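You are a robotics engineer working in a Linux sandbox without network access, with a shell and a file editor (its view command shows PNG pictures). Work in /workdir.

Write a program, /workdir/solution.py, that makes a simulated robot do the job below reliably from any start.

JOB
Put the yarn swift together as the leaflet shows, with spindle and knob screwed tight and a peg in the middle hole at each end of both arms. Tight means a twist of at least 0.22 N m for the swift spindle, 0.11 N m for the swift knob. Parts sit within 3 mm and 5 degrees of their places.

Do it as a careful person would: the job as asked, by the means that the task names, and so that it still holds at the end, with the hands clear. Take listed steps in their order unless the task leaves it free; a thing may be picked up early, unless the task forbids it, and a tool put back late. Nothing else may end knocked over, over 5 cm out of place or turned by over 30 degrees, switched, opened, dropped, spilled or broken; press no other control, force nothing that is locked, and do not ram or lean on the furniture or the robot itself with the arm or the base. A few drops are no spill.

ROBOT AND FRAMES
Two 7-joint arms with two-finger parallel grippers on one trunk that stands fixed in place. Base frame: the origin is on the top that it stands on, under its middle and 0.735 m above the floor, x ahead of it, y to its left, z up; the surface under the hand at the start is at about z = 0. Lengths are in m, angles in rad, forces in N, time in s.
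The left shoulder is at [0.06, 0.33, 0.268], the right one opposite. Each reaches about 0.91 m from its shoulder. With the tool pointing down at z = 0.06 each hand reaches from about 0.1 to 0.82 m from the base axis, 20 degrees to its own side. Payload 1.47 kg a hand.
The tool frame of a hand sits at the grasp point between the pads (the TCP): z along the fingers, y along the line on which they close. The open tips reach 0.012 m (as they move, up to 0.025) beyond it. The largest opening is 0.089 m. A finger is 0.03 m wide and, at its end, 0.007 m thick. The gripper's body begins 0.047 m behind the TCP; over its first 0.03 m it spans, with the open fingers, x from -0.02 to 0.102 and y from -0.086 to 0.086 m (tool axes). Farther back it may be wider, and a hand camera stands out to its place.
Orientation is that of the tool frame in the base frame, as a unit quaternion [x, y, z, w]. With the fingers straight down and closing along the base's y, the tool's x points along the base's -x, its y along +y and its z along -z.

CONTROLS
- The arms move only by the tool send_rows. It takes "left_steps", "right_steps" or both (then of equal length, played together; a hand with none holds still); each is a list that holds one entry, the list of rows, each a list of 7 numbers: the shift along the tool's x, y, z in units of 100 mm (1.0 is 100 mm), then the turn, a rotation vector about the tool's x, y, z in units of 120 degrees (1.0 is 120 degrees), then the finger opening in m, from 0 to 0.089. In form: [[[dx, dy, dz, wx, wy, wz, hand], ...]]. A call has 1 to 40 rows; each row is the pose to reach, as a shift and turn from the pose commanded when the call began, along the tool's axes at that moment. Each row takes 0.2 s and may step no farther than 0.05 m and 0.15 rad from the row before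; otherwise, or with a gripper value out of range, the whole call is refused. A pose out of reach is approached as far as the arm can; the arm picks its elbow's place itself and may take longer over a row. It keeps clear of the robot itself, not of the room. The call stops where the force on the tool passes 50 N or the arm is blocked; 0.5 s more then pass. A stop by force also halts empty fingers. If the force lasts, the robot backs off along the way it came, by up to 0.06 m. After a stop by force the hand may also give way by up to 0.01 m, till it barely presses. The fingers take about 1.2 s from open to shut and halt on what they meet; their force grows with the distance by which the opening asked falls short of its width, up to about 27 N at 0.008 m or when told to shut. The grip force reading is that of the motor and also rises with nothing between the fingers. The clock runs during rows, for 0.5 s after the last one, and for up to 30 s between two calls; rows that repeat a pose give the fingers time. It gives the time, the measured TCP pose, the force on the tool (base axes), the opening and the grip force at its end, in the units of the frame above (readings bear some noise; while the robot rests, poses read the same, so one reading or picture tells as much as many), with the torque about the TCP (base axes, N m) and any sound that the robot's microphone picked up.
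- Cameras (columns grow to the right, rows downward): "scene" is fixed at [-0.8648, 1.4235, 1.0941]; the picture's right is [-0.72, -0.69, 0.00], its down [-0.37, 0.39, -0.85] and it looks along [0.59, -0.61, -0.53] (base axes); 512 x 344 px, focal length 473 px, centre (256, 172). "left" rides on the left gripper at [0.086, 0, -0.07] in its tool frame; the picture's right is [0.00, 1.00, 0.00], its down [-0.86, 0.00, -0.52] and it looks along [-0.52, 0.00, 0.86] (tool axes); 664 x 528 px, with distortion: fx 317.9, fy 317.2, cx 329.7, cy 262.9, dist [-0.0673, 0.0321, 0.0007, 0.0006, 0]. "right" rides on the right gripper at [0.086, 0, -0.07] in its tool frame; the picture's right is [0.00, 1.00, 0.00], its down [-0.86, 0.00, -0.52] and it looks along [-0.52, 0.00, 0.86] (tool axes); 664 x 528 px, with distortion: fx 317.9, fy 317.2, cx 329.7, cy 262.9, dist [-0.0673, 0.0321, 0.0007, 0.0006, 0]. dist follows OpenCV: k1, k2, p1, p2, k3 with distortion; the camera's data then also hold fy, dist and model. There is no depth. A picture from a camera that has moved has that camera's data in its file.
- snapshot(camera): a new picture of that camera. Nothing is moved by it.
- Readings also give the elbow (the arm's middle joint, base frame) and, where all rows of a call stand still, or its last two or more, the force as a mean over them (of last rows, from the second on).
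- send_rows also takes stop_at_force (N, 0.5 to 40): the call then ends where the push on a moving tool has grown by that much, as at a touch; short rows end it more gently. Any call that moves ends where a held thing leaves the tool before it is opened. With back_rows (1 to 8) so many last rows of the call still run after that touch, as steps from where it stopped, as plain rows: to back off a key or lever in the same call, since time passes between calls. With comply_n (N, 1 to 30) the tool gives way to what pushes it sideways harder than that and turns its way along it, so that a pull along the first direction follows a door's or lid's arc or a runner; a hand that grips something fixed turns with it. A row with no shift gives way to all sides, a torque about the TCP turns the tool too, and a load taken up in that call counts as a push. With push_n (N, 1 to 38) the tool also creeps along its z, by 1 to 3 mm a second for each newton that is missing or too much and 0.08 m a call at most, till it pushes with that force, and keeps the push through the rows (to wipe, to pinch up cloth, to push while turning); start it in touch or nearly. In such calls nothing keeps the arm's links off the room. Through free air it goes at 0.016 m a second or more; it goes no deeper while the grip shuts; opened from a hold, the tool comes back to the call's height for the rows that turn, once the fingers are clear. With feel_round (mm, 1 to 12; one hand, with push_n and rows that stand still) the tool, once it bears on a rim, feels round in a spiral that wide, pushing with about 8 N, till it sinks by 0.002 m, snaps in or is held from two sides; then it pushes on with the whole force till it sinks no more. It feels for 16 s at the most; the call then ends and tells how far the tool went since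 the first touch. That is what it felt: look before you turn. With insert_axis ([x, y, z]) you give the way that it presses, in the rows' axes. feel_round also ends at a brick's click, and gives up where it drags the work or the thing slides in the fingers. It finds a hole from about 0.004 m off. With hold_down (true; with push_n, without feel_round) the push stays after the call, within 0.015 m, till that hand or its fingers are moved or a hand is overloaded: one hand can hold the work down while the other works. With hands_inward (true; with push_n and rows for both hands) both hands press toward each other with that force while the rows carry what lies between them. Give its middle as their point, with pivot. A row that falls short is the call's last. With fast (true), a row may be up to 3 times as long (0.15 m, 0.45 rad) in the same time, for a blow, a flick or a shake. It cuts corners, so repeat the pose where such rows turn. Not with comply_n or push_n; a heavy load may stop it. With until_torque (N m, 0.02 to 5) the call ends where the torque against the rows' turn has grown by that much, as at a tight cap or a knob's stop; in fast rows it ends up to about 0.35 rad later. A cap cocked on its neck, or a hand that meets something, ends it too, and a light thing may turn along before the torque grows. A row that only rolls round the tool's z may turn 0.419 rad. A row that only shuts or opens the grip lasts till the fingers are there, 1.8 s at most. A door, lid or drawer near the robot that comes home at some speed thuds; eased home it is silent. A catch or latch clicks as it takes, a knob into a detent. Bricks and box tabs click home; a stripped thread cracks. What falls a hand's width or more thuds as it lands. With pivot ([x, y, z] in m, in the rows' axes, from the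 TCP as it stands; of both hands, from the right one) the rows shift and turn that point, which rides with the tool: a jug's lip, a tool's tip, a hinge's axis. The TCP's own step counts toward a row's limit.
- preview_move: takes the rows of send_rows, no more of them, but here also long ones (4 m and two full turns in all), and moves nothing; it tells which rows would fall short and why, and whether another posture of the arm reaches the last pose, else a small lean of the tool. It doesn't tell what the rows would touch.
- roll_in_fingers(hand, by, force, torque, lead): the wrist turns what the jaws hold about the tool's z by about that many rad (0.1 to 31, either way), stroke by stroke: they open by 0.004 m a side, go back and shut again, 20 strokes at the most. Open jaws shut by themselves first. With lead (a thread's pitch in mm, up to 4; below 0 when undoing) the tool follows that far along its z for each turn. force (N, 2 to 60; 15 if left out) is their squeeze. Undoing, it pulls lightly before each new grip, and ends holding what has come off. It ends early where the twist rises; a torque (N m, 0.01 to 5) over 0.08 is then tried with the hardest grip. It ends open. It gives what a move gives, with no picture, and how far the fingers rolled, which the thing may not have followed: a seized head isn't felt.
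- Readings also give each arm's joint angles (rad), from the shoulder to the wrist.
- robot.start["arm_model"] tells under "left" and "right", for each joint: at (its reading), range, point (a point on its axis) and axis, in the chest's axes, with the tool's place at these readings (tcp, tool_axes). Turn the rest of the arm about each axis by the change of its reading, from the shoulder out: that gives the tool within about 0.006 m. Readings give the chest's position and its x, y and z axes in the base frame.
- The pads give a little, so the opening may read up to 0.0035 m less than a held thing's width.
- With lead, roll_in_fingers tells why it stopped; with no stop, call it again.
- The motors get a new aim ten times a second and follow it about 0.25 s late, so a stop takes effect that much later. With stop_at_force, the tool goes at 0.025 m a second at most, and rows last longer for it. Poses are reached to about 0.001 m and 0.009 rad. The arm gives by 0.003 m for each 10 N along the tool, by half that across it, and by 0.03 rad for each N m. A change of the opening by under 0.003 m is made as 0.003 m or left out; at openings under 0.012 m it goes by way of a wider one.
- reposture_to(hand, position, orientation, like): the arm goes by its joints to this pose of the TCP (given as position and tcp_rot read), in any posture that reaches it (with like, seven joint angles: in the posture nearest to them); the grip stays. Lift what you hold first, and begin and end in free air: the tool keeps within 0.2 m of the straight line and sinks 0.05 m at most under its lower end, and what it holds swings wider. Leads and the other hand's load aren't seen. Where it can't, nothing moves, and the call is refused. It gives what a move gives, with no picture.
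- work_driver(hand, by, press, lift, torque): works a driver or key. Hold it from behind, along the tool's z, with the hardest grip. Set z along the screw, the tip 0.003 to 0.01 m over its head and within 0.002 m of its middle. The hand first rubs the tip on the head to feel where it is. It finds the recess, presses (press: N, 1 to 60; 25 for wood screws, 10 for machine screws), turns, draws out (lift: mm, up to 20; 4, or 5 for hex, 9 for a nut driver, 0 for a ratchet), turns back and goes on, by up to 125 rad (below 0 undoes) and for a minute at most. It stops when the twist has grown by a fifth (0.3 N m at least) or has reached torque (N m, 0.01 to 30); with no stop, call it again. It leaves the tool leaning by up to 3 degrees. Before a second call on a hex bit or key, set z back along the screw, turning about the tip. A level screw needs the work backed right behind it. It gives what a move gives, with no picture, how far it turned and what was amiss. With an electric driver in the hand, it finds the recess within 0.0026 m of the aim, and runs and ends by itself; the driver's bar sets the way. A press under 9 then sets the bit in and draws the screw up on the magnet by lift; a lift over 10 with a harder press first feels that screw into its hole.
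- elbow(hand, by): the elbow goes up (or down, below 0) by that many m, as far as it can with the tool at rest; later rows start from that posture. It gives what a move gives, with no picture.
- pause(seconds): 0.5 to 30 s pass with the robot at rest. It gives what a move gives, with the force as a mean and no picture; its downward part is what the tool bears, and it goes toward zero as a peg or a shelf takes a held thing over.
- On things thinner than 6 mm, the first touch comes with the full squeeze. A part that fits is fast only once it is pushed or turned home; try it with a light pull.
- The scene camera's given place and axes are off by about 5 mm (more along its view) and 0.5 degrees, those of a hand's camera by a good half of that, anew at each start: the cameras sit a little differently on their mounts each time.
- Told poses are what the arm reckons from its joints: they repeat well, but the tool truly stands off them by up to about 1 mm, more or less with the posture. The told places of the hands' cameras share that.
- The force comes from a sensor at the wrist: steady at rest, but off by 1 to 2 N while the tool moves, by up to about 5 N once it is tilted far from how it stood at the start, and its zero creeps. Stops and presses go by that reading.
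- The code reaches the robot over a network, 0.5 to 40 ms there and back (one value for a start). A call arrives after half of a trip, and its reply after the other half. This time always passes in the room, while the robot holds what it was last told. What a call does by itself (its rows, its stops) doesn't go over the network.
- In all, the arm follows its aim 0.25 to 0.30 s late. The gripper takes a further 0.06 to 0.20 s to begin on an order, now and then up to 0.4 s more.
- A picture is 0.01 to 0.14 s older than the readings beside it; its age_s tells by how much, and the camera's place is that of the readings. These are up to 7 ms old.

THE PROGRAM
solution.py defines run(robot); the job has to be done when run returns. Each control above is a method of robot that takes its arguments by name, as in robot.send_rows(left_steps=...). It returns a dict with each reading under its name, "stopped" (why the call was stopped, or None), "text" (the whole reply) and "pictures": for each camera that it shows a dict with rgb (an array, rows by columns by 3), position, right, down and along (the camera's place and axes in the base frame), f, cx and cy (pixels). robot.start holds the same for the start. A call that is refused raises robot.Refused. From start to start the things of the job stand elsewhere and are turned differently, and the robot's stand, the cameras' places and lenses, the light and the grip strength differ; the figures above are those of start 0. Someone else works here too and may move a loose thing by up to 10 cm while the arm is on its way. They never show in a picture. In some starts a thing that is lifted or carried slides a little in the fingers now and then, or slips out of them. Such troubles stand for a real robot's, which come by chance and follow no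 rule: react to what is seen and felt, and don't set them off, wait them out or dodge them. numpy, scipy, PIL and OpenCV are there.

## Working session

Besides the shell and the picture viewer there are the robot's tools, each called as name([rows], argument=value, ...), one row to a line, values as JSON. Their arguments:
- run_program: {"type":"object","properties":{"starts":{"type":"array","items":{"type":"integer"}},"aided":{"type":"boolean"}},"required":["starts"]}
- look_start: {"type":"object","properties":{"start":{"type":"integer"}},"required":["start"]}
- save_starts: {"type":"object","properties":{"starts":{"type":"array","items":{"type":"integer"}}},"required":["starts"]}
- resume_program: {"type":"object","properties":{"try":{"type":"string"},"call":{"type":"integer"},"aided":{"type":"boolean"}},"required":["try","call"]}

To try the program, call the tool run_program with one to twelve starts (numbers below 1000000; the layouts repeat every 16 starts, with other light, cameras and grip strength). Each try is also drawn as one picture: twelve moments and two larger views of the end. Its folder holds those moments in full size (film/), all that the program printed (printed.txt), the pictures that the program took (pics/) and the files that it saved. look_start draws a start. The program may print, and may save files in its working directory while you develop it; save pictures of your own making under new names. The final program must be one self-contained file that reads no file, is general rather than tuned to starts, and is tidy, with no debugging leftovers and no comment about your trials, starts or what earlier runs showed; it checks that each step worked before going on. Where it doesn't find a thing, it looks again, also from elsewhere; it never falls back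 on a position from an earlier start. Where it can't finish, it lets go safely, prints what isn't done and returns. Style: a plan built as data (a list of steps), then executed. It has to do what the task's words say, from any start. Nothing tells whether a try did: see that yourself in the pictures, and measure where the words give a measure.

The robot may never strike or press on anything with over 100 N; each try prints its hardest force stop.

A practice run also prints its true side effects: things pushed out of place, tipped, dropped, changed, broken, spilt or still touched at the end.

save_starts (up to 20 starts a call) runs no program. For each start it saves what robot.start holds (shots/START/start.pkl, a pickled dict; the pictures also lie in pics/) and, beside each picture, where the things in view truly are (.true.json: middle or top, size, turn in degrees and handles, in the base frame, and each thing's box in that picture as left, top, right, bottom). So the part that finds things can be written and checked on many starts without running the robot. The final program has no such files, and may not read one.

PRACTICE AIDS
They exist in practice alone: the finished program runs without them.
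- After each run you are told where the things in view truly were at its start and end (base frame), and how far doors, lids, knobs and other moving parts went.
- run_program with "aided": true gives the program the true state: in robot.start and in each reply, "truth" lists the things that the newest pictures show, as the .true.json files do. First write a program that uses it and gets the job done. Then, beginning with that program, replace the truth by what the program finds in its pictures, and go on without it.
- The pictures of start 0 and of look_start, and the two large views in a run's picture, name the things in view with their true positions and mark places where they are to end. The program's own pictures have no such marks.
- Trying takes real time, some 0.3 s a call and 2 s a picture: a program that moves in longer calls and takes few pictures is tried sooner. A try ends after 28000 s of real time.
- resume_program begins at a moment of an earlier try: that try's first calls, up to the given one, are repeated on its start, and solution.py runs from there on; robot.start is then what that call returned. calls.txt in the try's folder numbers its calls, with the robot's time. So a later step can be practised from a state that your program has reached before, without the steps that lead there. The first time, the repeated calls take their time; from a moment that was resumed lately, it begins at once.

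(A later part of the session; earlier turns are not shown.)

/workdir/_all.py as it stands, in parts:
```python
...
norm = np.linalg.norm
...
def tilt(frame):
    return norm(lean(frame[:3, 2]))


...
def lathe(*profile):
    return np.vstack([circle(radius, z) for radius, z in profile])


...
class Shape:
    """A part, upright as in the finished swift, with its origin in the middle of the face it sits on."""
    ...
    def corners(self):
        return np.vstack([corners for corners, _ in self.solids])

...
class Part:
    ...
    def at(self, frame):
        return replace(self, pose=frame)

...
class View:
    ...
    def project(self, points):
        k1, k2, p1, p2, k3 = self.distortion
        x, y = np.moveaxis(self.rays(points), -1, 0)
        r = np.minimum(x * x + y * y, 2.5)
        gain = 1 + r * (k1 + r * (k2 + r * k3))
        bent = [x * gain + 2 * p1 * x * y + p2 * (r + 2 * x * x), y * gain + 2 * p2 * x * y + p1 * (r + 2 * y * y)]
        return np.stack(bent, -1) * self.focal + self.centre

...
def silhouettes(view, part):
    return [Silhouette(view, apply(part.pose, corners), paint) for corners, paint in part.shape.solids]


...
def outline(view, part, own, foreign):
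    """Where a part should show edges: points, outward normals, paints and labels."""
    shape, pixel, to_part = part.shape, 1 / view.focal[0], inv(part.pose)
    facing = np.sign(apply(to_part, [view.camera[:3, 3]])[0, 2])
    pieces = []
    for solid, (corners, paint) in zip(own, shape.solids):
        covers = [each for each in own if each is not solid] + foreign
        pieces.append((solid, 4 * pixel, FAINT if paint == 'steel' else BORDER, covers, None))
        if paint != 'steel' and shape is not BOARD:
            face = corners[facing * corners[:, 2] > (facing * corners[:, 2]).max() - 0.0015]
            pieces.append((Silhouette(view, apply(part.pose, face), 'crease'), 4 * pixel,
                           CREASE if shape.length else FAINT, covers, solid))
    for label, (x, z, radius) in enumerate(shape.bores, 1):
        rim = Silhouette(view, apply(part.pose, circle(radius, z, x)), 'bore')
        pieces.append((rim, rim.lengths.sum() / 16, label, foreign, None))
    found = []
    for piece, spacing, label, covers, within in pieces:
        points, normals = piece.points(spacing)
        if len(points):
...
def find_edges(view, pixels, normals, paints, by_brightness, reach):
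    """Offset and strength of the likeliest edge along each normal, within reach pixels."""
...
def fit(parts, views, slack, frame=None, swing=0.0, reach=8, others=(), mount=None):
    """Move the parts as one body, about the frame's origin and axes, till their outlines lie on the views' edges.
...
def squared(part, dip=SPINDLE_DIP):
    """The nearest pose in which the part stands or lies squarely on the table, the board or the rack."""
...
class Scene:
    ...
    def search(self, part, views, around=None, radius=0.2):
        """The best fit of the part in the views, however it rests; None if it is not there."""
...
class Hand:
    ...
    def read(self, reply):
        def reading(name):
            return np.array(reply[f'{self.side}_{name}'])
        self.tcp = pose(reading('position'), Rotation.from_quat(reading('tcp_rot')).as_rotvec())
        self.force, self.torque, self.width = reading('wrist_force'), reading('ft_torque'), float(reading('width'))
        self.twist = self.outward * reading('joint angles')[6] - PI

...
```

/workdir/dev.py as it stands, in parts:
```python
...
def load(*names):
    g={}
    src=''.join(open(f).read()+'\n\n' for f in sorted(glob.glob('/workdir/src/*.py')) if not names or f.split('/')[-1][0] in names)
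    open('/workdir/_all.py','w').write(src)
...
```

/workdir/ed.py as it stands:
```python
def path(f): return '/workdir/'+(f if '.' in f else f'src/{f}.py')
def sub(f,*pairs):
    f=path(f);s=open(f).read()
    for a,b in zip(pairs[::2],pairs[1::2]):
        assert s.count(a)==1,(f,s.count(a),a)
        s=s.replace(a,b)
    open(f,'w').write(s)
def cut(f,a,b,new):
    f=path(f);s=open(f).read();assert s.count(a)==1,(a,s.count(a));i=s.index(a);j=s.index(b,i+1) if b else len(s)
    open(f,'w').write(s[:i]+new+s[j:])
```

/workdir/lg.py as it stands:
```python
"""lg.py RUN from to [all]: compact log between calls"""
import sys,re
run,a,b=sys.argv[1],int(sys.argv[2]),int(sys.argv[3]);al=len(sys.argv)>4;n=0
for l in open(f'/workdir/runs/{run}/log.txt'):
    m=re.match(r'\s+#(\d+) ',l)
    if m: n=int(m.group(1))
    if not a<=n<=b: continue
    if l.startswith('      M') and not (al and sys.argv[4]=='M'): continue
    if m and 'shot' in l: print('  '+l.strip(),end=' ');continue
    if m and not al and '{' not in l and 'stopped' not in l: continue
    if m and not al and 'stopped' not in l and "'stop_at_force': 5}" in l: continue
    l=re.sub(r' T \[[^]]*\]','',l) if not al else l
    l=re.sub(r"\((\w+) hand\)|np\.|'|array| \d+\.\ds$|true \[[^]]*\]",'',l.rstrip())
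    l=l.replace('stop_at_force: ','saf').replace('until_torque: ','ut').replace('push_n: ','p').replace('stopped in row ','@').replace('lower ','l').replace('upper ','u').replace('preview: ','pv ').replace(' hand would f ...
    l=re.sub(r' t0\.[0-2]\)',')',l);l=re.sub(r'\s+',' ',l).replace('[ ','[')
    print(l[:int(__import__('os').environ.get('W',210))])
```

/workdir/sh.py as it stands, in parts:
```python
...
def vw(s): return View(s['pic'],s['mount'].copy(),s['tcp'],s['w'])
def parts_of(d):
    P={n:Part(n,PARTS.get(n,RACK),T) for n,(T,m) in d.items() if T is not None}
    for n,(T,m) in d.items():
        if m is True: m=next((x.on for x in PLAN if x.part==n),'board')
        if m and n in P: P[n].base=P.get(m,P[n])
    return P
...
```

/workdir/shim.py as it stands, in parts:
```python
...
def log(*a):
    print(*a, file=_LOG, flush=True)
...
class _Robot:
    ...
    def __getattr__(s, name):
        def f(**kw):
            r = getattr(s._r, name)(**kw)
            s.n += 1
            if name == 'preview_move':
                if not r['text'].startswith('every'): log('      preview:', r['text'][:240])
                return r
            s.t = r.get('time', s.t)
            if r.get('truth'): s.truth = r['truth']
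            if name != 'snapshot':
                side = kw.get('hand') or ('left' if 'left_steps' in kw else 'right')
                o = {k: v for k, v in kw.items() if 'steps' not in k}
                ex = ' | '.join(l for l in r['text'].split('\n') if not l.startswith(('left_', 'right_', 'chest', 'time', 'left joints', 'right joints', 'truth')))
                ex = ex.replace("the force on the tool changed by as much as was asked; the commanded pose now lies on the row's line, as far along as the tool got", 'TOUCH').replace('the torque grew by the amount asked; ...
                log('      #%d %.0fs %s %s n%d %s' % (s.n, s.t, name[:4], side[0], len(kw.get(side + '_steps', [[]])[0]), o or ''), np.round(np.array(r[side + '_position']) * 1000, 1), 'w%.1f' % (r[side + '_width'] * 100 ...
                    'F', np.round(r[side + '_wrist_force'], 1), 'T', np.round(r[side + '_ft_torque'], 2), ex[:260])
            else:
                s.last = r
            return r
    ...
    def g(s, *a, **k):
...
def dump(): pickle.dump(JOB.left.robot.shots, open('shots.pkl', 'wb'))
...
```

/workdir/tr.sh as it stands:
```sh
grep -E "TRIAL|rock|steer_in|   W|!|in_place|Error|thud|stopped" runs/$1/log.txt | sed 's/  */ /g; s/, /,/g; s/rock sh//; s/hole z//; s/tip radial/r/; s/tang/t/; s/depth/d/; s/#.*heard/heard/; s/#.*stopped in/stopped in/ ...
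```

```bash
cd /workdir; for s in 47 39; do echo "## $s"; awk '/^ring/{f=1} f' runs/034_start$s/log.txt | sed 's/left hand would fall short: //; s/the arm would meet the robot.s body/BODY/; s/; no clear posture.*//; s/ of the arm reaches the last pose//; s/preview: //; s/  */ /g' | awk '/^ ?row/{p=$0; next} {print $0 " " p; p=""}' | grep -v "^PV [0-9.]* 0.089 .*XX" | cut -c1-190 | head -75; done
```

```text
## 47
ring [0.0603 0.2496 0.004 ] 
 #49 137s send l n1 [131.8 742.9 330.6] w47.9 F [ 0. -0.4 0.2] T [ 0.06 0.01 -0.01]  
PV 0.048 0.048 (-0.42, -0.008, 0) near 59.3 False  row 18, 19 (row 18: BODY; short by 0.014 m and 0.087 rad
PV 0.048 0.089 (-0.42, -0.008, 0) near 59.3 False  row 18, 19 (row 18: BODY; short by 0.014 m and 0.087 rad
PV 0.048 0.048 (-0.55, -0.008, 0) near 64.9 False  row 20, 21 (row 20: BODY; short by 0.012 m and 0.07 rad; another posture)
PV 0.048 0.089 (-0.55, -0.008, 0) near 64.9 False  row 20, 21 (row 20: BODY; short by 0.012 m and 0.07 rad; another posture)
PV 0.048 0.048 (-0.55, -0.008, 0.13) near 61.1 False  row 23, 24 (row 23: BODY; short by 0.032 m and 0.0 rad
PV 0.048 0.089 (-0.55, -0.008, 0.13) near 61.1 False  row 23, 24 (row 23: BODY; short by 0.032 m and 0.0 rad
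PV 0.048 0.048 (-0.55, -0.008, -0.13) near 61.1 False  row 21, 22 (row 21: BODY; short by 0.015 m and 0.105 rad
PV 0.048 0.089 (-0.55, -0.008, -0.13) near 61.1 False  row 21, 22 (row 21: BODY; short by 0.015 m and 0.105 rad
PV 0.048 0.048 (0.75, 0.011, 0.27) noroute 
PV 0.048 0.089 (0.75, 0.011, 0.27) noroute 
PV 0.048 0.048 (0.95, 0.011, 0.27) near 61.6 False  row 27, 28 (row 27: BODY; short by 0.045 m and 0.0 rad
PV 0.048 0.089 (0.95, 0.011, 0.27) near 61.6 False  row 27, 28 (row 27: BODY; short by 0.045 m and 0.0 rad
PV 0.048 0.048 (0.95, 0.011, -0.27) noroute 
PV 0.048 0.089 (0.95, 0.011, -0.27) noroute 
 #60 140s send l n1 [131.8 742.9 330.6] w70.0 F [ 0.1 -0.3 0.2] T [ 0.05 0.02 -0.01]  
PV 0.07 0.048 (-0.42, -0.008, 0) near 59.3 False  row 18, 19 (row 18: BODY; short by 0.012 m and 0.07 rad
PV 0.07 0.089 (-0.42, -0.008, 0) near 59.3 False  row 18, 19 (row 18: BODY; short by 0.012 m and 0.07 rad
PV 0.07 0.048 (-0.55, -0.008, 0) near 71.7 False  row 20, 21 (row 20: BODY; short by 0.008 m and 0.052 rad; another posture)
PV 0.07 0.089 (-0.55, -0.008, 0) near 71.7 False  row 20, 21 (row 20: BODY; short by 0.008 m and 0.052 rad; another posture)
PV 0.07 0.048 (-0.55, -0.008, 0.13) near 66.6 False  row 20, 21 (row 20: BODY; short by 0.013 m and 0.07 rad
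PV 0.07 0.089 (-0.55, -0.008, 0.13) near 66.6 False  row 20, 21 (row 20: BODY; short by 0.013 m and 0.07 rad
PV 0.07 0.048 (-0.55, -0.008, -0.13) near 66.6 False  row 21, 22 (row 21: BODY; short by 0.014 m and 0.087 rad
PV 0.07 0.089 (-0.55, -0.008, -0.13) near 66.6 False  row 21, 22 (row 21: BODY; short by 0.014 m and 0.087 rad
PV 0.07 0.048 (0.75, 0.011, 0.27) noroute 
PV 0.07 0.089 (0.75, 0.011, 0.27) noroute 
PV 0.07 0.048 (0.95, 0.011, 0.27) near 66.6 False  row 27, 28 (row 27: BODY; short by 0.048 m and 0.0 rad
PV 0.07 0.089 (0.95, 0.011, 0.27) near 66.6 False  row 27, 28 (row 27: BODY; short by 0.048 m and 0.0 rad
PV 0.07 0.048 (0.95, 0.011, -0.27) noroute 
PV 0.07 0.089 (0.95, 0.011, -0.27) noroute 
 #71 142s send l n1 [131.8 742.9 330.6] w88.7 F [ 0. -0.4 0.4] T [ 0.06 0.01 -0.01]  
PV 0.089 0.048 (-0.42, -0.008, 0) near 59.3 False  row 18, 19 (row 18: BODY; short by 0.007 m and 0.035 rad
PV 0.089 0.089 (-0.42, -0.008, 0) near 59.3 False  row 18, 19 (row 18: BODY; short by 0.007 m and 0.035 rad
PV 0.089 0.048 (-0.55, -0.008, 0) near 74.7 False  row 21 (row 21: BODY; short by 0.047 m and 0.0 rad; another posture)
PV 0.089 0.089 (-0.55, -0.008, 0) near 74.7 False  row 21 (row 21: BODY; short by 0.047 m and 0.0 rad; another posture)
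PV 0.089 0.048 (-0.55, -0.008, 0.13) near 73.6 False  row 20, 21 (row 20: BODY; short by 0.003 m and 0.017 rad; another posture)
PV 0.089 0.089 (-0.55, -0.008, 0.13) near 73.6 False  row 20, 21 (row 20: BODY; short by 0.003 m and 0.017 rad; another posture)
PV 0.089 0.048 (-0.55, -0.008, -0.13) near 73.6 False  row 21, 22 (row 21: BODY; short by 0.009 m and 0.052 rad
PV 0.089 0.089 (-0.55, -0.008, -0.13) near 73.6 False  row 21, 22 (row 21: BODY; short by 0.009 m and 0.052 rad
PV 0.089 0.048 (0.75, 0.011, 0.27) noroute 
PV 0.089 0.089 (0.75, 0.011, 0.27) noroute 
PV 0.089 0.048 (0.95, 0.011, 0.27) near 68.1 False  row 24, 26 (row 24: BODY; short by 0.021 m and 0.733 rad
PV 0.089 0.089 (0.95, 0.011, 0.27) near 68.1 False  row 24, 26 (row 24: BODY; short by 0.021 m and 0.733 rad
PV 0.089 0.048 (0.95, 0.011, -0.27) noroute 
PV 0.089 0.089 (0.95, 0.011, -0.27) noroute 
terrain (0.75, 0.011, 0.27)  row 21, 22 (row 21: BODY; short by 0.009 m and 0.052 rad
terrain (0.95, 0.011, -0.27)  row 24, 26 (row 24: BODY; short by 0.021 m and 0.733 rad
## 39
ring [0.1584 0.3344 0.013 ] 
 #50 128s send l n1 [133.5 744.3 331.1] w47.7 F [ 0. -0.5 -0.4] T [0.07 0. 0.01]  
PV 0.048 0.048 (-0.42, -0.008, 0) near 77.2 False  row 26 (row 26: BODY; short by 0.048 m and 0.0 rad; another posture)
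PV 0.048 0.089 (-0.42, -0.008, 0) near 77.2 False  row 26 (row 26: BODY; short by 0.048 m and 0.0 rad; another posture)
PV 0.048 0.048 (-0.55, -0.008, 0) near 81.9 False  row 28 (row 28: BODY; short by 0.047 m and 0.0 rad; another posture)
PV 0.048 0.089 (-0.55, -0.008, 0) near 81.9 False  row 28 (row 28: BODY; short by 0.047 m and 0.0 rad; another posture)
PV 0.048 0.048 (-0.55, -0.008, 0.13) near 78.2 False  row 25, 26, 27 (row 25: BODY; short by 0.006 m and 0.0 rad
PV 0.048 0.089 (-0.55, -0.008, 0.13) near 78.2 False  row 25, 26, 27 (row 25: BODY; short by 0.006 m and 0.0 rad
PV 0.048 0.048 (-0.55, -0.008, -0.13) near 78.2 False  row 27, 28, 29 (row 27: BODY; short by 0.006 m and 0.0 rad
PV 0.048 0.089 (-0.55, -0.008, -0.13) near 78.2 False  row 27, 28, 29 (row 27: BODY; short by 0.006 m and 0.0 rad
PV 0.048 0.048 (0.75, 0.011, 0.27) near 59.7 False  row 26, 27 (row 26: BODY; short by 0.01 m and 0.0 rad
PV 0.048 0.089 (0.75, 0.011, 0.27) near 59.7 False  row 26, 27 (row 26: BODY; short by 0.01 m and 0.0 rad
PV 0.048 0.048 (0.95, 0.011, 0.27) near 78.9 False  row 28, 29 (row 28: BODY; short by 0.008 m and 0.0 rad
PV 0.048 0.089 (0.95, 0.011, 0.27) near 78.9 False  row 28, 29 (row 28: BODY; short by 0.008 m and 0.0 rad
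PV 0.048 0.048 (0.95, 0.011, -0.27) near 78.9 False  row 18, 19 (row 18: BODY; short by 0.006 m and 0.0 rad
PV 0.048 0.089 (0.95, 0.011, -0.27) near 78.9 False  row 18, 19 (row 18: BODY; short by 0.006 m and 0.0 rad
 #65 129s send l n1 [133.5 744.3 331.1] w70.1 F [ 0. -0.1 -0.5] T [0.01 0. 0. ]  
PV 0.07 0.048 (-0.42, -0.008, 0) near 77.2 True 
PV 0.07 0.089 (-0.42, -0.008, 0) near 77.2 True 
PV 0.07 0.048 (-0.55, -0.008, 0) near 87.9 True 
PV 0.07 0.089 (-0.55, -0.008, 0) near 87.9 True 
PV 0.07 0.048 (-0.55, -0.008, 0.13) near 82.8 True 
PV 0.07 0.089 (-0.55, -0.008, 0.13) near 82.8 True 
PV 0.07 0.048 (-0.55, -0.008, -0.13) near 82.8 True 
PV 0.07 0.089 (-0.55, -0.008, -0.13) near 82.8 True 
PV 0.07 0.048 (0.75, 0.011, 0.27) near 59.7 False  row 26, 27 (row 26: BODY; short by 0.004 m and 0.0 rad
PV 0.07 0.089 (0.75, 0.011, 0.27) near 59.7 False  row 26, 27 (row 26: BODY; short by 0.004 m and 0.0 rad
PV 0.07 0.048 (0.95, 0.011, 0.27) near 83.0 True 
PV 0.07 0.089 (0.95, 0.011, 0.27) near 83.0 True 
PV 0.07 0.048 (0.95, 0.011, -0.27) near 83.0 True 
PV 0.07 0.089 (0.95, 0.011, -0.27) near 83.0 True 
 #80 131s send l n1 [133.5 744.3 331.1] w88.7 F [ 0.2 -0.2 -0.3] T [0.02 0.03 0. ]  
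PV 0.089 0.048 (-0.42, -0.008, 0) near 77.2 True 
PV 0.089 0.089 (-0.42, -0.008, 0) near 77.2 True 
PV 0.089 0.048 (-0.55, -0.008, 0) near 92.6 True 
PV 0.089 0.089 (-0.55, -0.008, 0) near 92.6 True 
PV 0.089 0.048 (-0.55, -0.008, 0.13) near 89.0 True 
PV 0.089 0.089 (-0.55, -0.008, 0.13) near 89.0 True 
PV 0.089 0.048 (-0.55, -0.008, -0.13) near 89.0 True 
PV 0.089 0.089 (-0.55, -0.008, -0.13) near 89.0 True 
PV 0.089 0.048 (0.75, 0.011, 0.27) near 59.7 True 
PV 0.089 0.089 (0.75, 0.011, 0.27) near 59.7 True 
PV 0.089 0.048 (0.95, 0.011, 0.27) near 85.6 True 
PV 0.089 0.089 (0.95, 0.011, 0.27) near 85.6 True 
PV 0.089 0.048 (0.95, 0.011, -0.27) near 85.6 True 
PV 0.089 0.089 (0.95, 0.011, -0.27) near 85.6 True 
TRY (-0.55, -0.008, 0) 
 #96 137s send l n22 [296.5 340. 89.8] w88.7 F [ 0.1 1. -0.9] T [-0.14 0.07 0.08]  
 #97 139s send l n7 [163.5 335.4 89.2] w88.7 F [ 0.7 1.1 -0.9] T [-0.14 0.14 0.08]  
 #98 shot 18 left 
 locate ('lower ring', 'q1.00', '(159.2 334.3 9.1 y2.5 t0.0)', 'err [0.2 0.3 0.1] true [0.159, 0.334, 0.013] y66 t0') 0.1s 
 #99 140s send l n3 [163.5 334. 89.1] w88.7 F [ 0.6 0.9 -1.1] T [-0.12 0.14 0.07]  
 #100 144s send l n13 {'stop_at_force': 5} [163.4 333.8 39.7] w88.7 F [ 0.7 1.1 -0.5] T [-0.16 0.09 0.09]  
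 #101 shot 19 left 
 #102 145s send l n1 [163.7 334.5 39.1] w30.1 F [ 0.5 0.8 -0.7] T [-0.14 0.1 0.09]  
 close_on ('lower ring', 'sh0.89', '(159.1 334.2 9.3 y2.6 t0.0)', 'err [0.1 0.2 0.3] true [0.159, 0.334, 0.013] y66 t0', 'grip', '(11.8 -0.0 27.7 y-0.2 t148.1)') 0.1s 
 #103 146s send l n3 [163.7 334.5 39.1] w30.1 F [ 0.5 0.8 -0.6] T [-0.13 0.09 0.09]  
 #104 shot 20 left 
PV up False  row 1 (row 1: BODY; short by 0.019 m and 0.0 rad
PV back True 
PV out True 
 #108 147s send l n4 [163.3 334.5 40.4] w30.1 F [ 0.6 1.2 -0.8] T [-0.17 0.12 0.11] left hand out of reach, approached as far as the arm can: row 1 (row 1: BODY; short by 0.004 m and 0.0 rad
 #109 shot 21 left 
 ! first_in_reach no hand has a free way to set the lower ring down  row 1 (row 1: BODY; short by 0.042 m and 0.0 rad; another posture)
 ! set_down no hand has a free way to set the lower ring down 
Traceback (most recent call last): 
 File "solution.py", line 1813, in run 
 if 'experiment' in globals(): experiment(JOB) 
 ~~~~~~~~~~^^^^^ 
 File "solution.py", line 1848, in experiment 
 J.set_down(h) 
 ~~~~~~~~~~^^^ 
 File "solution.py", line 1733, in g 
 try: r = f(s, *a, **k) 
 ~^^^^^^^^^^^^ 
```

```bash
cd /workdir && sed -n 538,556p runs/032_start38/log.txt | cut -c1-330; echo; sed -n 520,548p runs/032_start44/log.txt | cut -c1-300
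```

```text
      M upper foot (341.7 50.4 9.0 y-0.2 t0.0) err [ 0.7 -0.6 -0. ] true [0.341, 0.051, 0.02] y180 t0
      M lower arm (341.7 50.4 63.4 y-89.5 t0.0) err [0.7 0.4 0.4] true [0.341, 0.05, 0.072] y-90 t0
      M upper arm (341.7 50.4 63.4 y0.4 t0.0) err [0.7 0.4 0.4] true [0.341, 0.05, 0.072] y-180 t180
      M spindle (341.7 50.4 31.0 y-90.2 t0.0) err [ 0.7 -0.6  0.2] true [0.341, 0.051, 0.057] y118 t0
      M knob (341.7 50.4 89.4 y-90.2 t0.0) err [ 0.7 -0.6 -0.6] true [0.341, 0.051, 0.102] y-98 t0
      M lower ring (341.7 50.4 55.4 y-90.2 t0.0) err [ 0.7 -0.6  0.4] true [0.341, 0.051, 0.059] y-127 t0
      M upper ring (341.7 50.4 81.4 y-90.2 t0.0) err [ 0.7 -0.6  0.4] true [0.341, 0.051, 0.085] y-165 t0
=== STEP 15 call 359
=== put peg 1
    first_in_reach to the peg 1: L [0.61, -1.09, 0.11, -3.1, 0.0, 0.0] c0.69 0.038  0.1s
      #361 849s send l n22  [493.2 175.2 160. ] w43.3 F [ 0.4  0.1 -0.3] T [-0.04  0.03  0.  ] 
      #362 852s send l n15  [ 412.7 -118.7  160.6] w43.3 F [ 0.3  0.2 -0.5] T [-0.05  0.02  0.  ] left hand out of reach, approached as far as the arm can: row 10 (row 10: joint 1 at its end (1 is at the shoulder); short by 0.038 m and 0.07 rad)
  !! the left hand was held up on its way
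      #363 854s send l n8  [296.6 -24.8 259.5] w43.3 F [-0.1  0.2 -0.2] T [-0.04 -0.02  0.  ] 
      #364 shot 55 left
      #365 857s send l n13  [416.3  95.9 259.5] w43.3 F [ 0.1  0.2 -0.6] T [-0.05  0.    0.  ] 
      #366 shot 56 left
    sight_swift ('sh0.89', [('lower foot', '0.98', '(341.6 50.6 9.0 y-90.3 t0.0)'), ('lower arm', '0.95', '(341.6 50.6 63.4 y-89.4 t0.0)'), ('upper arm', '0.85', '(341.6 50.6 63.4 y0.4 t0.0)')], 'err [ 0.6 -0.4 -0. ] true [0.341, 0.051, 0.02] y-90 t0') 2.0s
=== STEP 15r1 call 366

      #369 829s send r n2  [ 340.6 -146.7  124.6] w32.0 F [1.9 1.8 2.7] T [ 0.    0.42 -0.03] 
      #370 831s send r n10 {'stop_at_force': 2} [ 340.3 -146.6  124.8] w32.0 F [ 1.7 -0.1 -0.3] T [-0.01  0.18  0.01] stopped in row 5 (right hand): TOUCH
      #371 832s send r n2  [ 340.3 -146.6  124.7] w32.0 F [0.8 0.4 0.3] T [-0.04  0.31 -0.01] 
    catch_thread (True, 'over floor -3.9', 'free', array([ 0.1,  0.2, -0.1])) 0.1s
      #372 833s send r n1  [ 340.  -146.6  124.6] w45.6 F [-0.1  0.   0.2] T [ 0.01 -0.01  0.  ] 
      #373 834s send r n5  [ 339.5 -147.   175.2] w45.6 F [-0.3  0.2  0.2] T [-0.02 -0.03 -0.02] 
      #374 shot 67 right
    sight_swift ('sh0.96', [('lower foot', '0.00', '(341.5 -146.4 9.0 y-87.4 t0.0)'), ('lower arm', '1.00', '(341.5 -146.4 63.4 y-87.3 t0.0)'), ('upper arm', '0.96', '(341.5 -146.4 63.4 y2.9 t0.0)')], 'err [0.5 0.6 0. ] true [0.341, -0.147, 0.02] y-88 t0') 1.3s
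    in_place ('knob', True, 'sh1.00', 'd0.8', '(341.3 -147.2 96.7 y-87.4 t0.8)', 'err [ 0.3 -0.4 -0.3] true [0.341, -0.147, 0.109] y130 t0') 0.0s
      M lower foot (341.5 -146.4 9.0 y-87.4 t0.0) err [0.5 0.6 0. ] true [0.341, -0.147, 0.02] y-88 t0
      M upper foot (341.5 -146.4 9.0 y2.6 t0.0) err [0.5 0.6 0. ] true [0.341, -0.147, 0.02] y-178 t0
      M lower arm (341.5 -146.4 63.4 y-87.3 t0.0) err [ 0.5 -0.4  0.4] true [0.341, -0.146, 0.072] y93 t0
      M upper arm (341.5 -146.4 63.4 y2.9 t0.0) err [ 0.5 -0.4  0.4] true [0.341, -0.146, 0.072] y3 t180
      M spindle (341.5 -146.4 31.0 y-87.4 t0.0) err [0.5 0.6 0.3] true [0.341, -0.147, 0.057] y32 t0
      M knob (341.5 -146.4 96.8 y-87.4 t0.0) err [ 0.5  0.6 -0.2] true [0.341, -0.147, 0.109] y130 t0
      M lower ring (341.5 -146.4 55.4 y-87.4 t0.0) err [ 0.5 -0.4  0.4] true [0.341, -0.146, 0.059] y-103 t0
      M upper ring (341.5 -146.4 81.4 y-87.4 t0.0) err [0.5 0.6 0.4] true [0.341, -0.147, 0.085] y-102 t0
=== STEP 11 call 374
=== screw knob
      #375 841s send r n22  [ 131.3 -743.8  330.5] w45.6 F [-0.1  0.2 -0.1] T [-0.02 -0.02 -0.01] 
      #376 842s send r n3  [ 132.3 -744.2  329.4] w45.6 F [-0.2  0.3  0.3] T [-0.03 -0.03  0.  ] 
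      #377 847s send l n22  [560.4 262.7 236.3] w43.2 F [ 0.2 -0.3 -0.6] T [0.04 0.02 0.  ] 
      #378 850s send l n16  [ 366.3 -126.3  185.3] w43.2 F [-0.2 -0.4  0.1] T [ 0.07 -0.04  0.02] left hand out of reach, approached as far as the arm can: row 13 (row 13: joint 1 at its end (1 is at the shoulder); short by 0.033 m and 0.0 rad)
  !! the left hand was held up on its way
      #379 855s send l n22  [453.8 577.8 279.1] w43.2 F [-0.1  0.1 -0.1] T [-0.03 -0.02  0.  ] 
      #380 859s send l n15  [132.  743.5 329.3] w43.2 F [ 0.   0.  -0.1] T [ 0.   -0.01  0.  ] 
      #381 864s send r n22  [ 397.  -193.4  259.5] w45.6 F [-0.2  0.4  0.2] T [-0.04 -0.04 -0.01] 
      #382 shot 68 right
      #383 867s send r n13  [320.5 -73.8 259.7] w45.6 F [-0.1  0.1  0. ] T [-0.01 -0.02  0.  ] 
```

```bash
cd /workdir && grep -n "put knob" runs/032_start40/log.txt; W=170 python lg.py 032_start40 255 372 | head -70
```

```text
396:=== put knob
493:=== put knob
  #257 shot 42 left  locate (uring, q1.00, (110.9 545.8 -0.0 y4.3), err [-0.1 0.8 -0. ] y-33 t0)
 first_in_reach to the uring: L [0.22, 1.34, 0.03, -3.44, 0.07, 0.24] c0.56 0.048 
  #261 shot 43 left  close_on (uring, sh0.95, (111.1 545.6 -0.1 y4.3), err [0.1 0.6 -0.1] y-33 t0, grip, (8.8 0.0 28.0 y56.5 t165.6))
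 first_in_reach to the place of the uring: L [0.36, -0.69, 0.11, -1.48, -0.25, -0.02] c0.06 
  #267 shot 44 left  sight_load (sh0.95 q0.95, grip, (8.5 0.4 28.0 y56.5 t165.8), err [1.5 -0.3 0.5] y-37 t1)
 sight_swift (sh0.91, [(lfoot, 0.71, (341.6 99.3 9.0 y-89.8)), (larm, 0.98, (341.6 99.3 63.4 y-89.6)), (uarm, 0.96, (341.6 99.3 63.4 y0.4))], err [1.6 0.3 0. ] y-90 t0)
 #269 563s send l n26 {saf3} [341. 98. 110.3] w30.0 F [-0.1 -0.3 0.1] @25 : TOUCH
 feel_in (True, over floor -0.3, free, ([0.2, -0.4, -0.2]))
  #273 shot 45 left  sight_swift (sh0.90, [(lfoot, 0.67, (341.6 99.5 9.0 y-89.8)), (larm, 0.98, (341.6 99.5 63.4 y-89.6)), (uarm, 0.95, (341.6 99.5 63.4 y0.4))], err [1.6 0.5 0. ] y-90 t0)
 in_place (uring, True, sh0.92, d0.5, (342.0 99.1 81.4 y-89.7 t0.8), err [1. 0.1 0.4] y-37 t0)
=== STEP 10 call 273
=== put knob
 first_in_reach to the knob: L [0.56, -1.23, 0.04, -3.22, 0.0, 0.0] c0.70 0.05 
  #278 shot 46 left  locate (knob, q1.00, (246.3 -200.9 8.9 y-1.0), err [1.3 -0.9 -0.1] y-90 t0)
 first_in_reach to the knob: L [0.56, -1.23, 0.04, -3.22, 0.0, 0.0] c0.23 0.05 
  #282 shot 47 left  close_on (knob, sh0.71, (246.4 -201.0 8.7 y-1.0), err [1.4 -1. -0.3] y-90 t0, grip, (-0.2 0.0 30.2 y-74.3 t180.0))
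 first_in_reach to the place of the knob: L [0.36, -0.69, 0.13, -0.87, 0.0, 0.0] c0.51 
  #288 shot 48 left  sight_load (sh0.76 q0.76, grip, (-2.3 0.1 30.3 y-74.7 t166.9), err [1.2 1.4 -1. ] y81 t0)
 sight_swift (sh0.87, [(lfoot, 0.00, (341.6 99.2 9.0 y-89.8)), (larm, 0.99, (341.6 99.2 63.4 y-89.6)), (uarm, 0.89, (341.6 99.2 63.4 y0.4))], err [1.6 0.2 0. ] y-90 t0)
 #290 598s send l n11 {saf3} [341.1 94.3 130. ] w31.5 F [0. -0.1 0.7] @7 : TOUCH
 feel_in (False, over floor 2.7, free, ([0.2, -0.4, -0.6]))
 catch_thread (False, over floor 2.7, free, ([0.2, -0.4, -0.6]))
 first_in_reach to the place of the knob: L [0.37, -0.7, 0.13, -0.86, 0.17, 0.15] c0.21 
  #306 shot 49 left  sight_load (sh0.85 q0.85, grip, (-2.3 0.4 30.5 y-74.7 t166.3), err [0.4 1.2 -0.3] y81 t12)
 sight_swift (sh0.86, [(lfoot, 0.00, (341.2 99.1 9.0 y-89.8)), (larm, 1.00, (341.2 99.1 63.4 y-89.6)), (uarm, 0.84, (341.2 99.1 63.4 y0.4))], err [1.2 0.1 0. ] y-90 t0)
 #308 644s send l n11 {saf3} [342.1 94.1 129.9] w31.5 F [0.5 -0.5 1. ] @7 : TOUCH
 feel_in (False, over floor 2.8, free, ([0. , -0.1, 0. ]))
 catch_thread (False, over floor 2.8, free, ([0. , -0.1, 0. ]))
 first_in_reach to the place of the knob: L [0.37, -0.7, 0.13, -0.86, 0.18, 0.16] c0.21 
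  #324 shot 50 left  sight_load (sh0.97 q0.97, grip, (-3.0 0.5 30.5 y-74.8 t165.5), err [0.6 1.6 -1.1] y81 t12)
 sight_swift (sh0.88, [(lfoot, 0.00, (341.4 98.9 9.0 y-90.0)), (larm, 1.00, (341.4 98.9 63.4 y-89.6)), (uarm, 0.86, (341.4 98.9 63.4 y0.3))], err [1.4 -0.1 0. ] y-90 t0)
 #326 692s send l n11 {saf3} [340.7 93. 129.8] w31.5 F [0. -0.1 0.8] @8 : TOUCH
 feel_in (False, over floor 2.6, free, ([0.4, -0.1, 0.2]))
 catch_thread (False, over floor 2.6, free, ([0.4, -0.1, 0.2]))
 !! the knob does not go into its place
 first_in_reach to set the knob down: L [0.5, -0.68, 0.04, -1.42, 0.25, 0.04] c0.67 
 #342 740s send l n17 {saf3} [449.2 16.7 41.2] w31.5 F [0. -0.3 0.7] @14 : TOUCH
  #345 shot 51 left  locate (knob, q1.00, (452.9 23.3 9.0 y135.9), err [0.9 0.3 -0. ] y51 t0)
 set_down 
  #348 shot 52 left   #350 shot 53 left  sight_swift (sh0.87, [(lfoot, 0.99, (341.4 99.0 9.0 y-90.2)), (larm, 1.00, (341.4 99.0 63.4 y-89.6)), (uarm, 0.76, (341.4 99.0 63.4 y0.4))], err [0.4 0. 0. ] y-90 t0)
=== STEP 10r1 call 350
=== put knob
 first_in_reach to the knob: R [0.53, 0.73, 0.04, -2.83, 0.0, 0.0] c0.50 0.05 
  #357 shot 54 right  locate (knob, q0.93, (452.4 24.3 8.9 y134.5), err [0.4 1.3 -0.1] y51 t0)
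 first_in_reach to the knob: R [0.53, 0.73, 0.04, -2.83, 0.0, 0.0] c0.02 0.05 
  #361 shot 55 right  close_on (knob, sh0.42, (453.8 25.7 8.8 y134.5), err [1.8 2.7 -0.2] y51 t0, grip, (1.5 -0.0 30.3 y-74.4 t179.8))
 first_in_reach to the place of the knob: R [0.51, 0.99, 0.13, -0.72, -0.0, -0.0] c0.38 
  #367 shot 56 right  sight_load (sh0.91 q0.91, grip, (-1.7 0.1 33.3 y-74.5 t175.7), err [1. -0.3 -3. ] y-174 t0)
 sight_swift (sh0.81, [(lfoot, 0.53, (339.7 98.2 9.0 y-90.0)), (larm, 0.81, (339.7 98.2 63.4 y-89.7)), (uarm, 0.83, (339.7 98.2 63.4 y-0.1))], err [-1.3 -0.8 0. ] y-90 t0
 #369 791s send r n11 {saf3} [335.9 97.1 127.9] w31.5 F [-0.3 -0.5 2.2]
 feel_in (True, over floor -2.0, free, ([-0.1, 0.1, -0.5]))
 #371 800s send r n34 {p5, ut0.15} [338.9 94.6 125.3] w32.1 F [2.2 -3.5 4.9]
```

```bash
cd /workdir && python sh.py 032_start40 47:75 48:75 50:75 55:75 56:75 54:75:knob
```

```text
(no output)
```

View /workdir/pics/a.png

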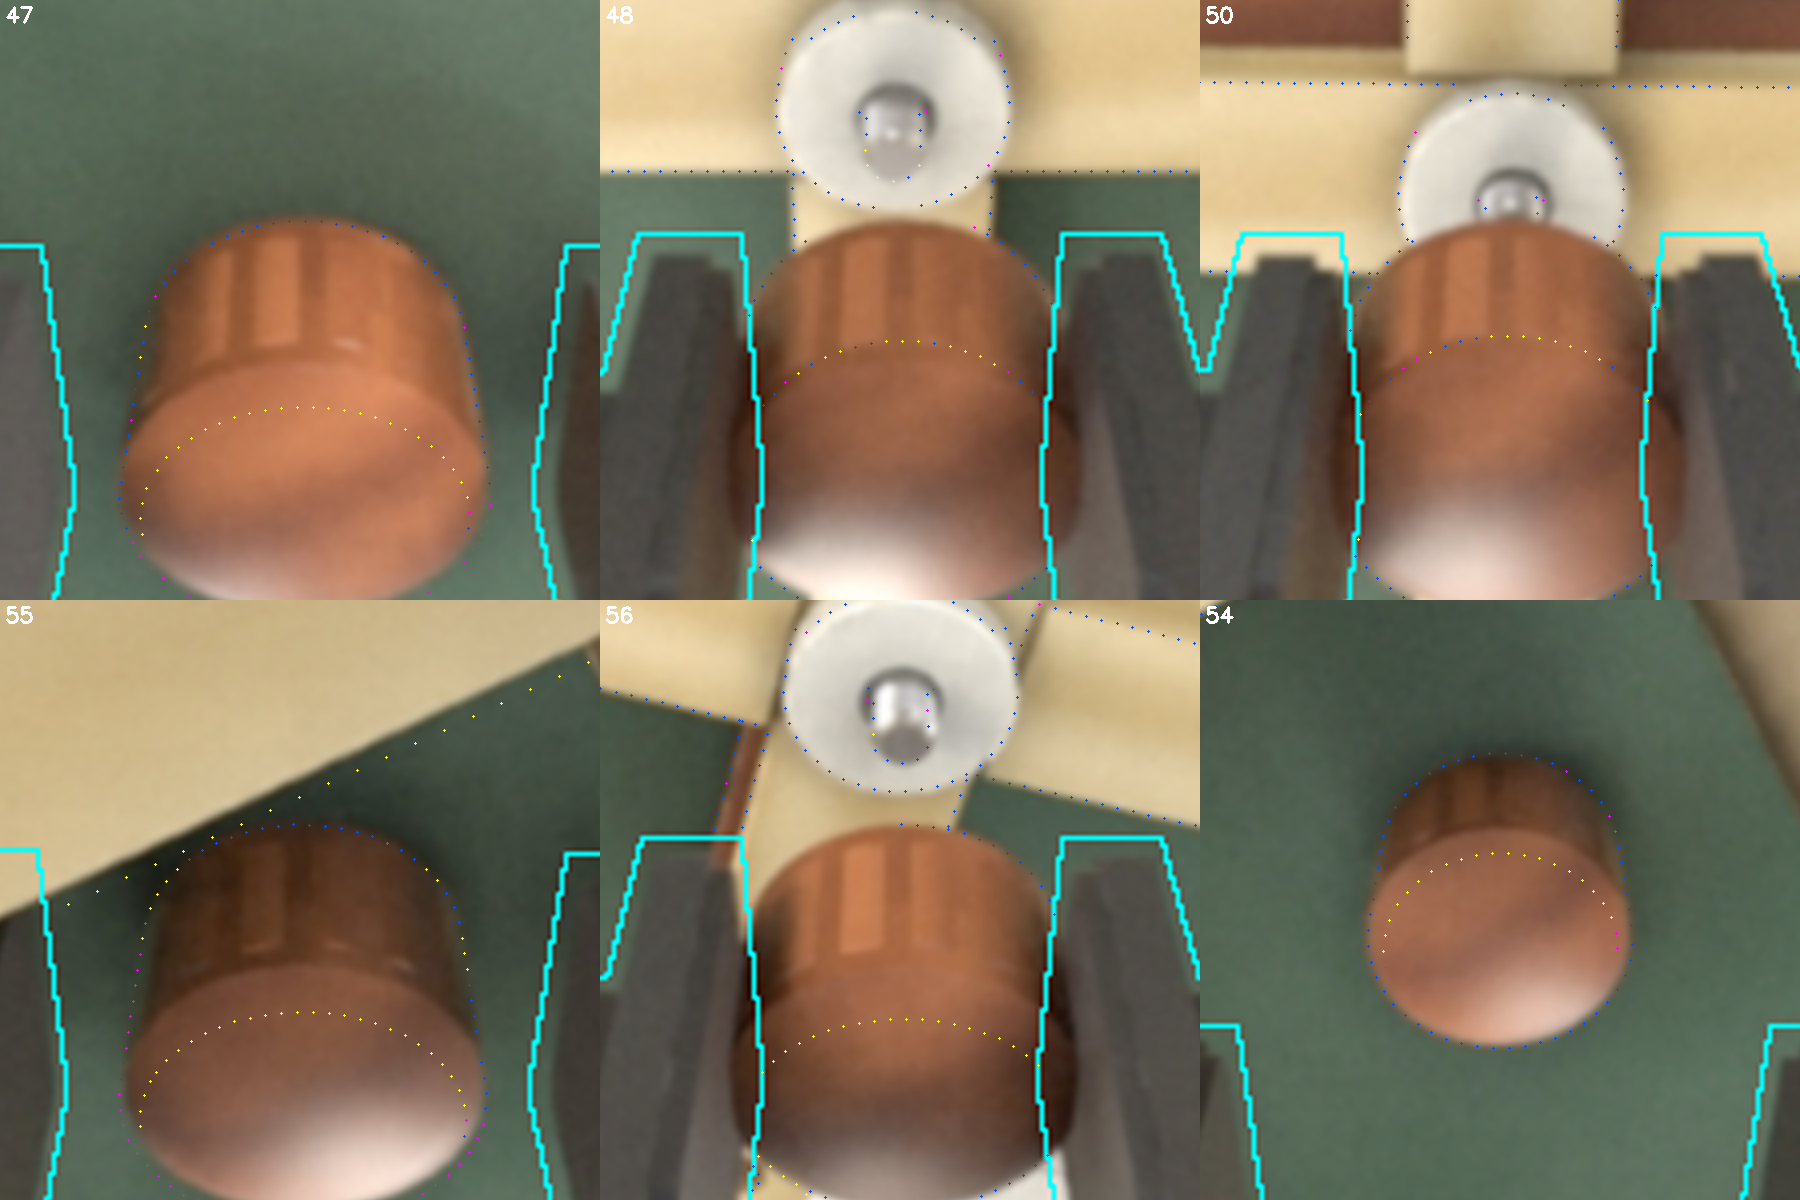

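```bash
cd /workdir && python - <<'E'
from ed import *
sub('b_see',"""            face = corners[facing * corners[:, 2] > (facing * corners[:, 2]).max() - 0.0015]
""","""            rim = corners if shape.length else corners[norm(corners[:, :2], axis=1) > 0.88 * corners[:, 0].max()]
            face = rim[facing * rim[:, 2] > (facing * rim[:, 2]).max() - 0.0015]
""")
E
cat > t32.py <<'E'
from sh import *
import re
out=[]
for d in sorted(glob.glob('runs/032_*'))+sorted(glob.glob('runs/020_*')):
    L=open(d+'/log.txt').read().split('\n');S=None;cur=None
    for l in L:
        m=re.search(r'shot (\d+)',l)
        if m: cur=int(m.group(1))
        m=re.match(r"\s+!? ?(locate|close_on|sight_load|in_place) ",l)
        if m:
            if S is None: S=pickle.load(open(d+'/shots.pkl','rb'))
            if cur>=len(S): continue
            s=S[cur];name=s['load'] if m.group(1)=='sight_load' else (re.search(r"\('([^']*)'",l) or [0,None])[1]
            if name and (name=='knob' or m.group(1)=='sight_load'): out.append(dict(s,run=d[5:],i=cur,kind=m.group(1),name=name))
pickle.dump(out,open('/tmp/loads.pkl','wb'));print(len(out),sum(o['name']=='knob' for o in out))
E
python t32.py
cat > t33.py <<'E'
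from sh import *
from scipy.optimize import minimize
O=[o for o in pickle.load(open('/tmp/loads.pkl','rb')) if o['name']=='knob' and o['kind'] in('close_on','locate') and o['run'][:3]=='032' and 'after' in o and tilt(o['after']['knob'][0])<0.05]
for o in O: o['pic']['rgb']=cv2.imdecode(o['pic']['rgb'],1);o['v']=vw(o)
print(len(O))
def shape(p):
    r0,zc,R,zr,z1,z2=np.array(p)/1000
    return Shape(((lathe((r0,0),(R,zc),(R,zr),(0.0125,z1),(0.007,z2),(0,0.024)),'red'),),(),0.032,0.024)
def score(p,show=0):
    sh=shape(p);t=[];c=[];E=[]
    for o in O:
        P=parts_of(o['before']);k=P.pop('knob');T=o['after']['knob'][0].copy();T=squared(k.at(T))
        f=fit([Part('knob',sh,T)],[o['v']],(0.003,0.003,0.0002,1e-4,1e-4,1e-4),reach=6,others=list(P.values()))
        pt=f.parts[0];ol=outline(o['v'],pt,silhouettes(o['v'],pt),[])
        off,st=find_edges(o['v'],o['v'].project(ol[0]),ol[1],ol[2],ol[4],3);g=np.exp(-(off/0.9)**2)*(st>3)
        t.append(g[ol[3]==0].mean());c.append(g[ol[3]!=0].mean())
        tr=[x for x in o['truth'] if 'knob' in x['name']]
        if tr and o['kind']=='close_on': E.append((pt.middle-tr[0]['centre'])@o['tcp'][:3,:3]*1000)
    if show: print(np.round(p,2),'border %.3f crease %.3f'%(np.mean(t),np.mean(c)),np.mean(E,0).round(2))
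    return -np.mean(t)-0.5*np.mean(c)
p=np.array([14.5,1.5,15.8,18.5,21,23.2]);best=score(p,1)
for step in (1,0.5,0.25):
    for i,w in enumerate((1,1,0.4,1,1,0.6)):
        for sgn in (1,-1):
            while True:
                q=p.copy();q[i]+=sgn*step*w
                if q[0]>q[2] or q[1]<0.1 or q[5]>24: break
                s=score(q)
                if s<best-0.001: p,best=q,s
                else: break
    score(p,1)
E
time python t33.py
```

```text
328 88
23
[14.5  1.5 15.8 18.5 21.  23.2] border 0.405 crease 0.385 [ 0.74 -0.29 -0.01]
[13.5  0.5 16.2 19.5 21.  23.2] border 0.744 crease 0.855 [-0.48 -0.19 -0.02]
[13.5  0.5 16.2 20.  21.  23.2] border 0.781 crease 0.893 [-0.13 -0.16  0.03]
[13.5  0.5 16.1 20.  21.  23.2] border 0.785 crease 0.910 [-0.02 -0.18  0.  ]
real	0m20.539s
user	0m20.639s
sys	0m0.084s
```

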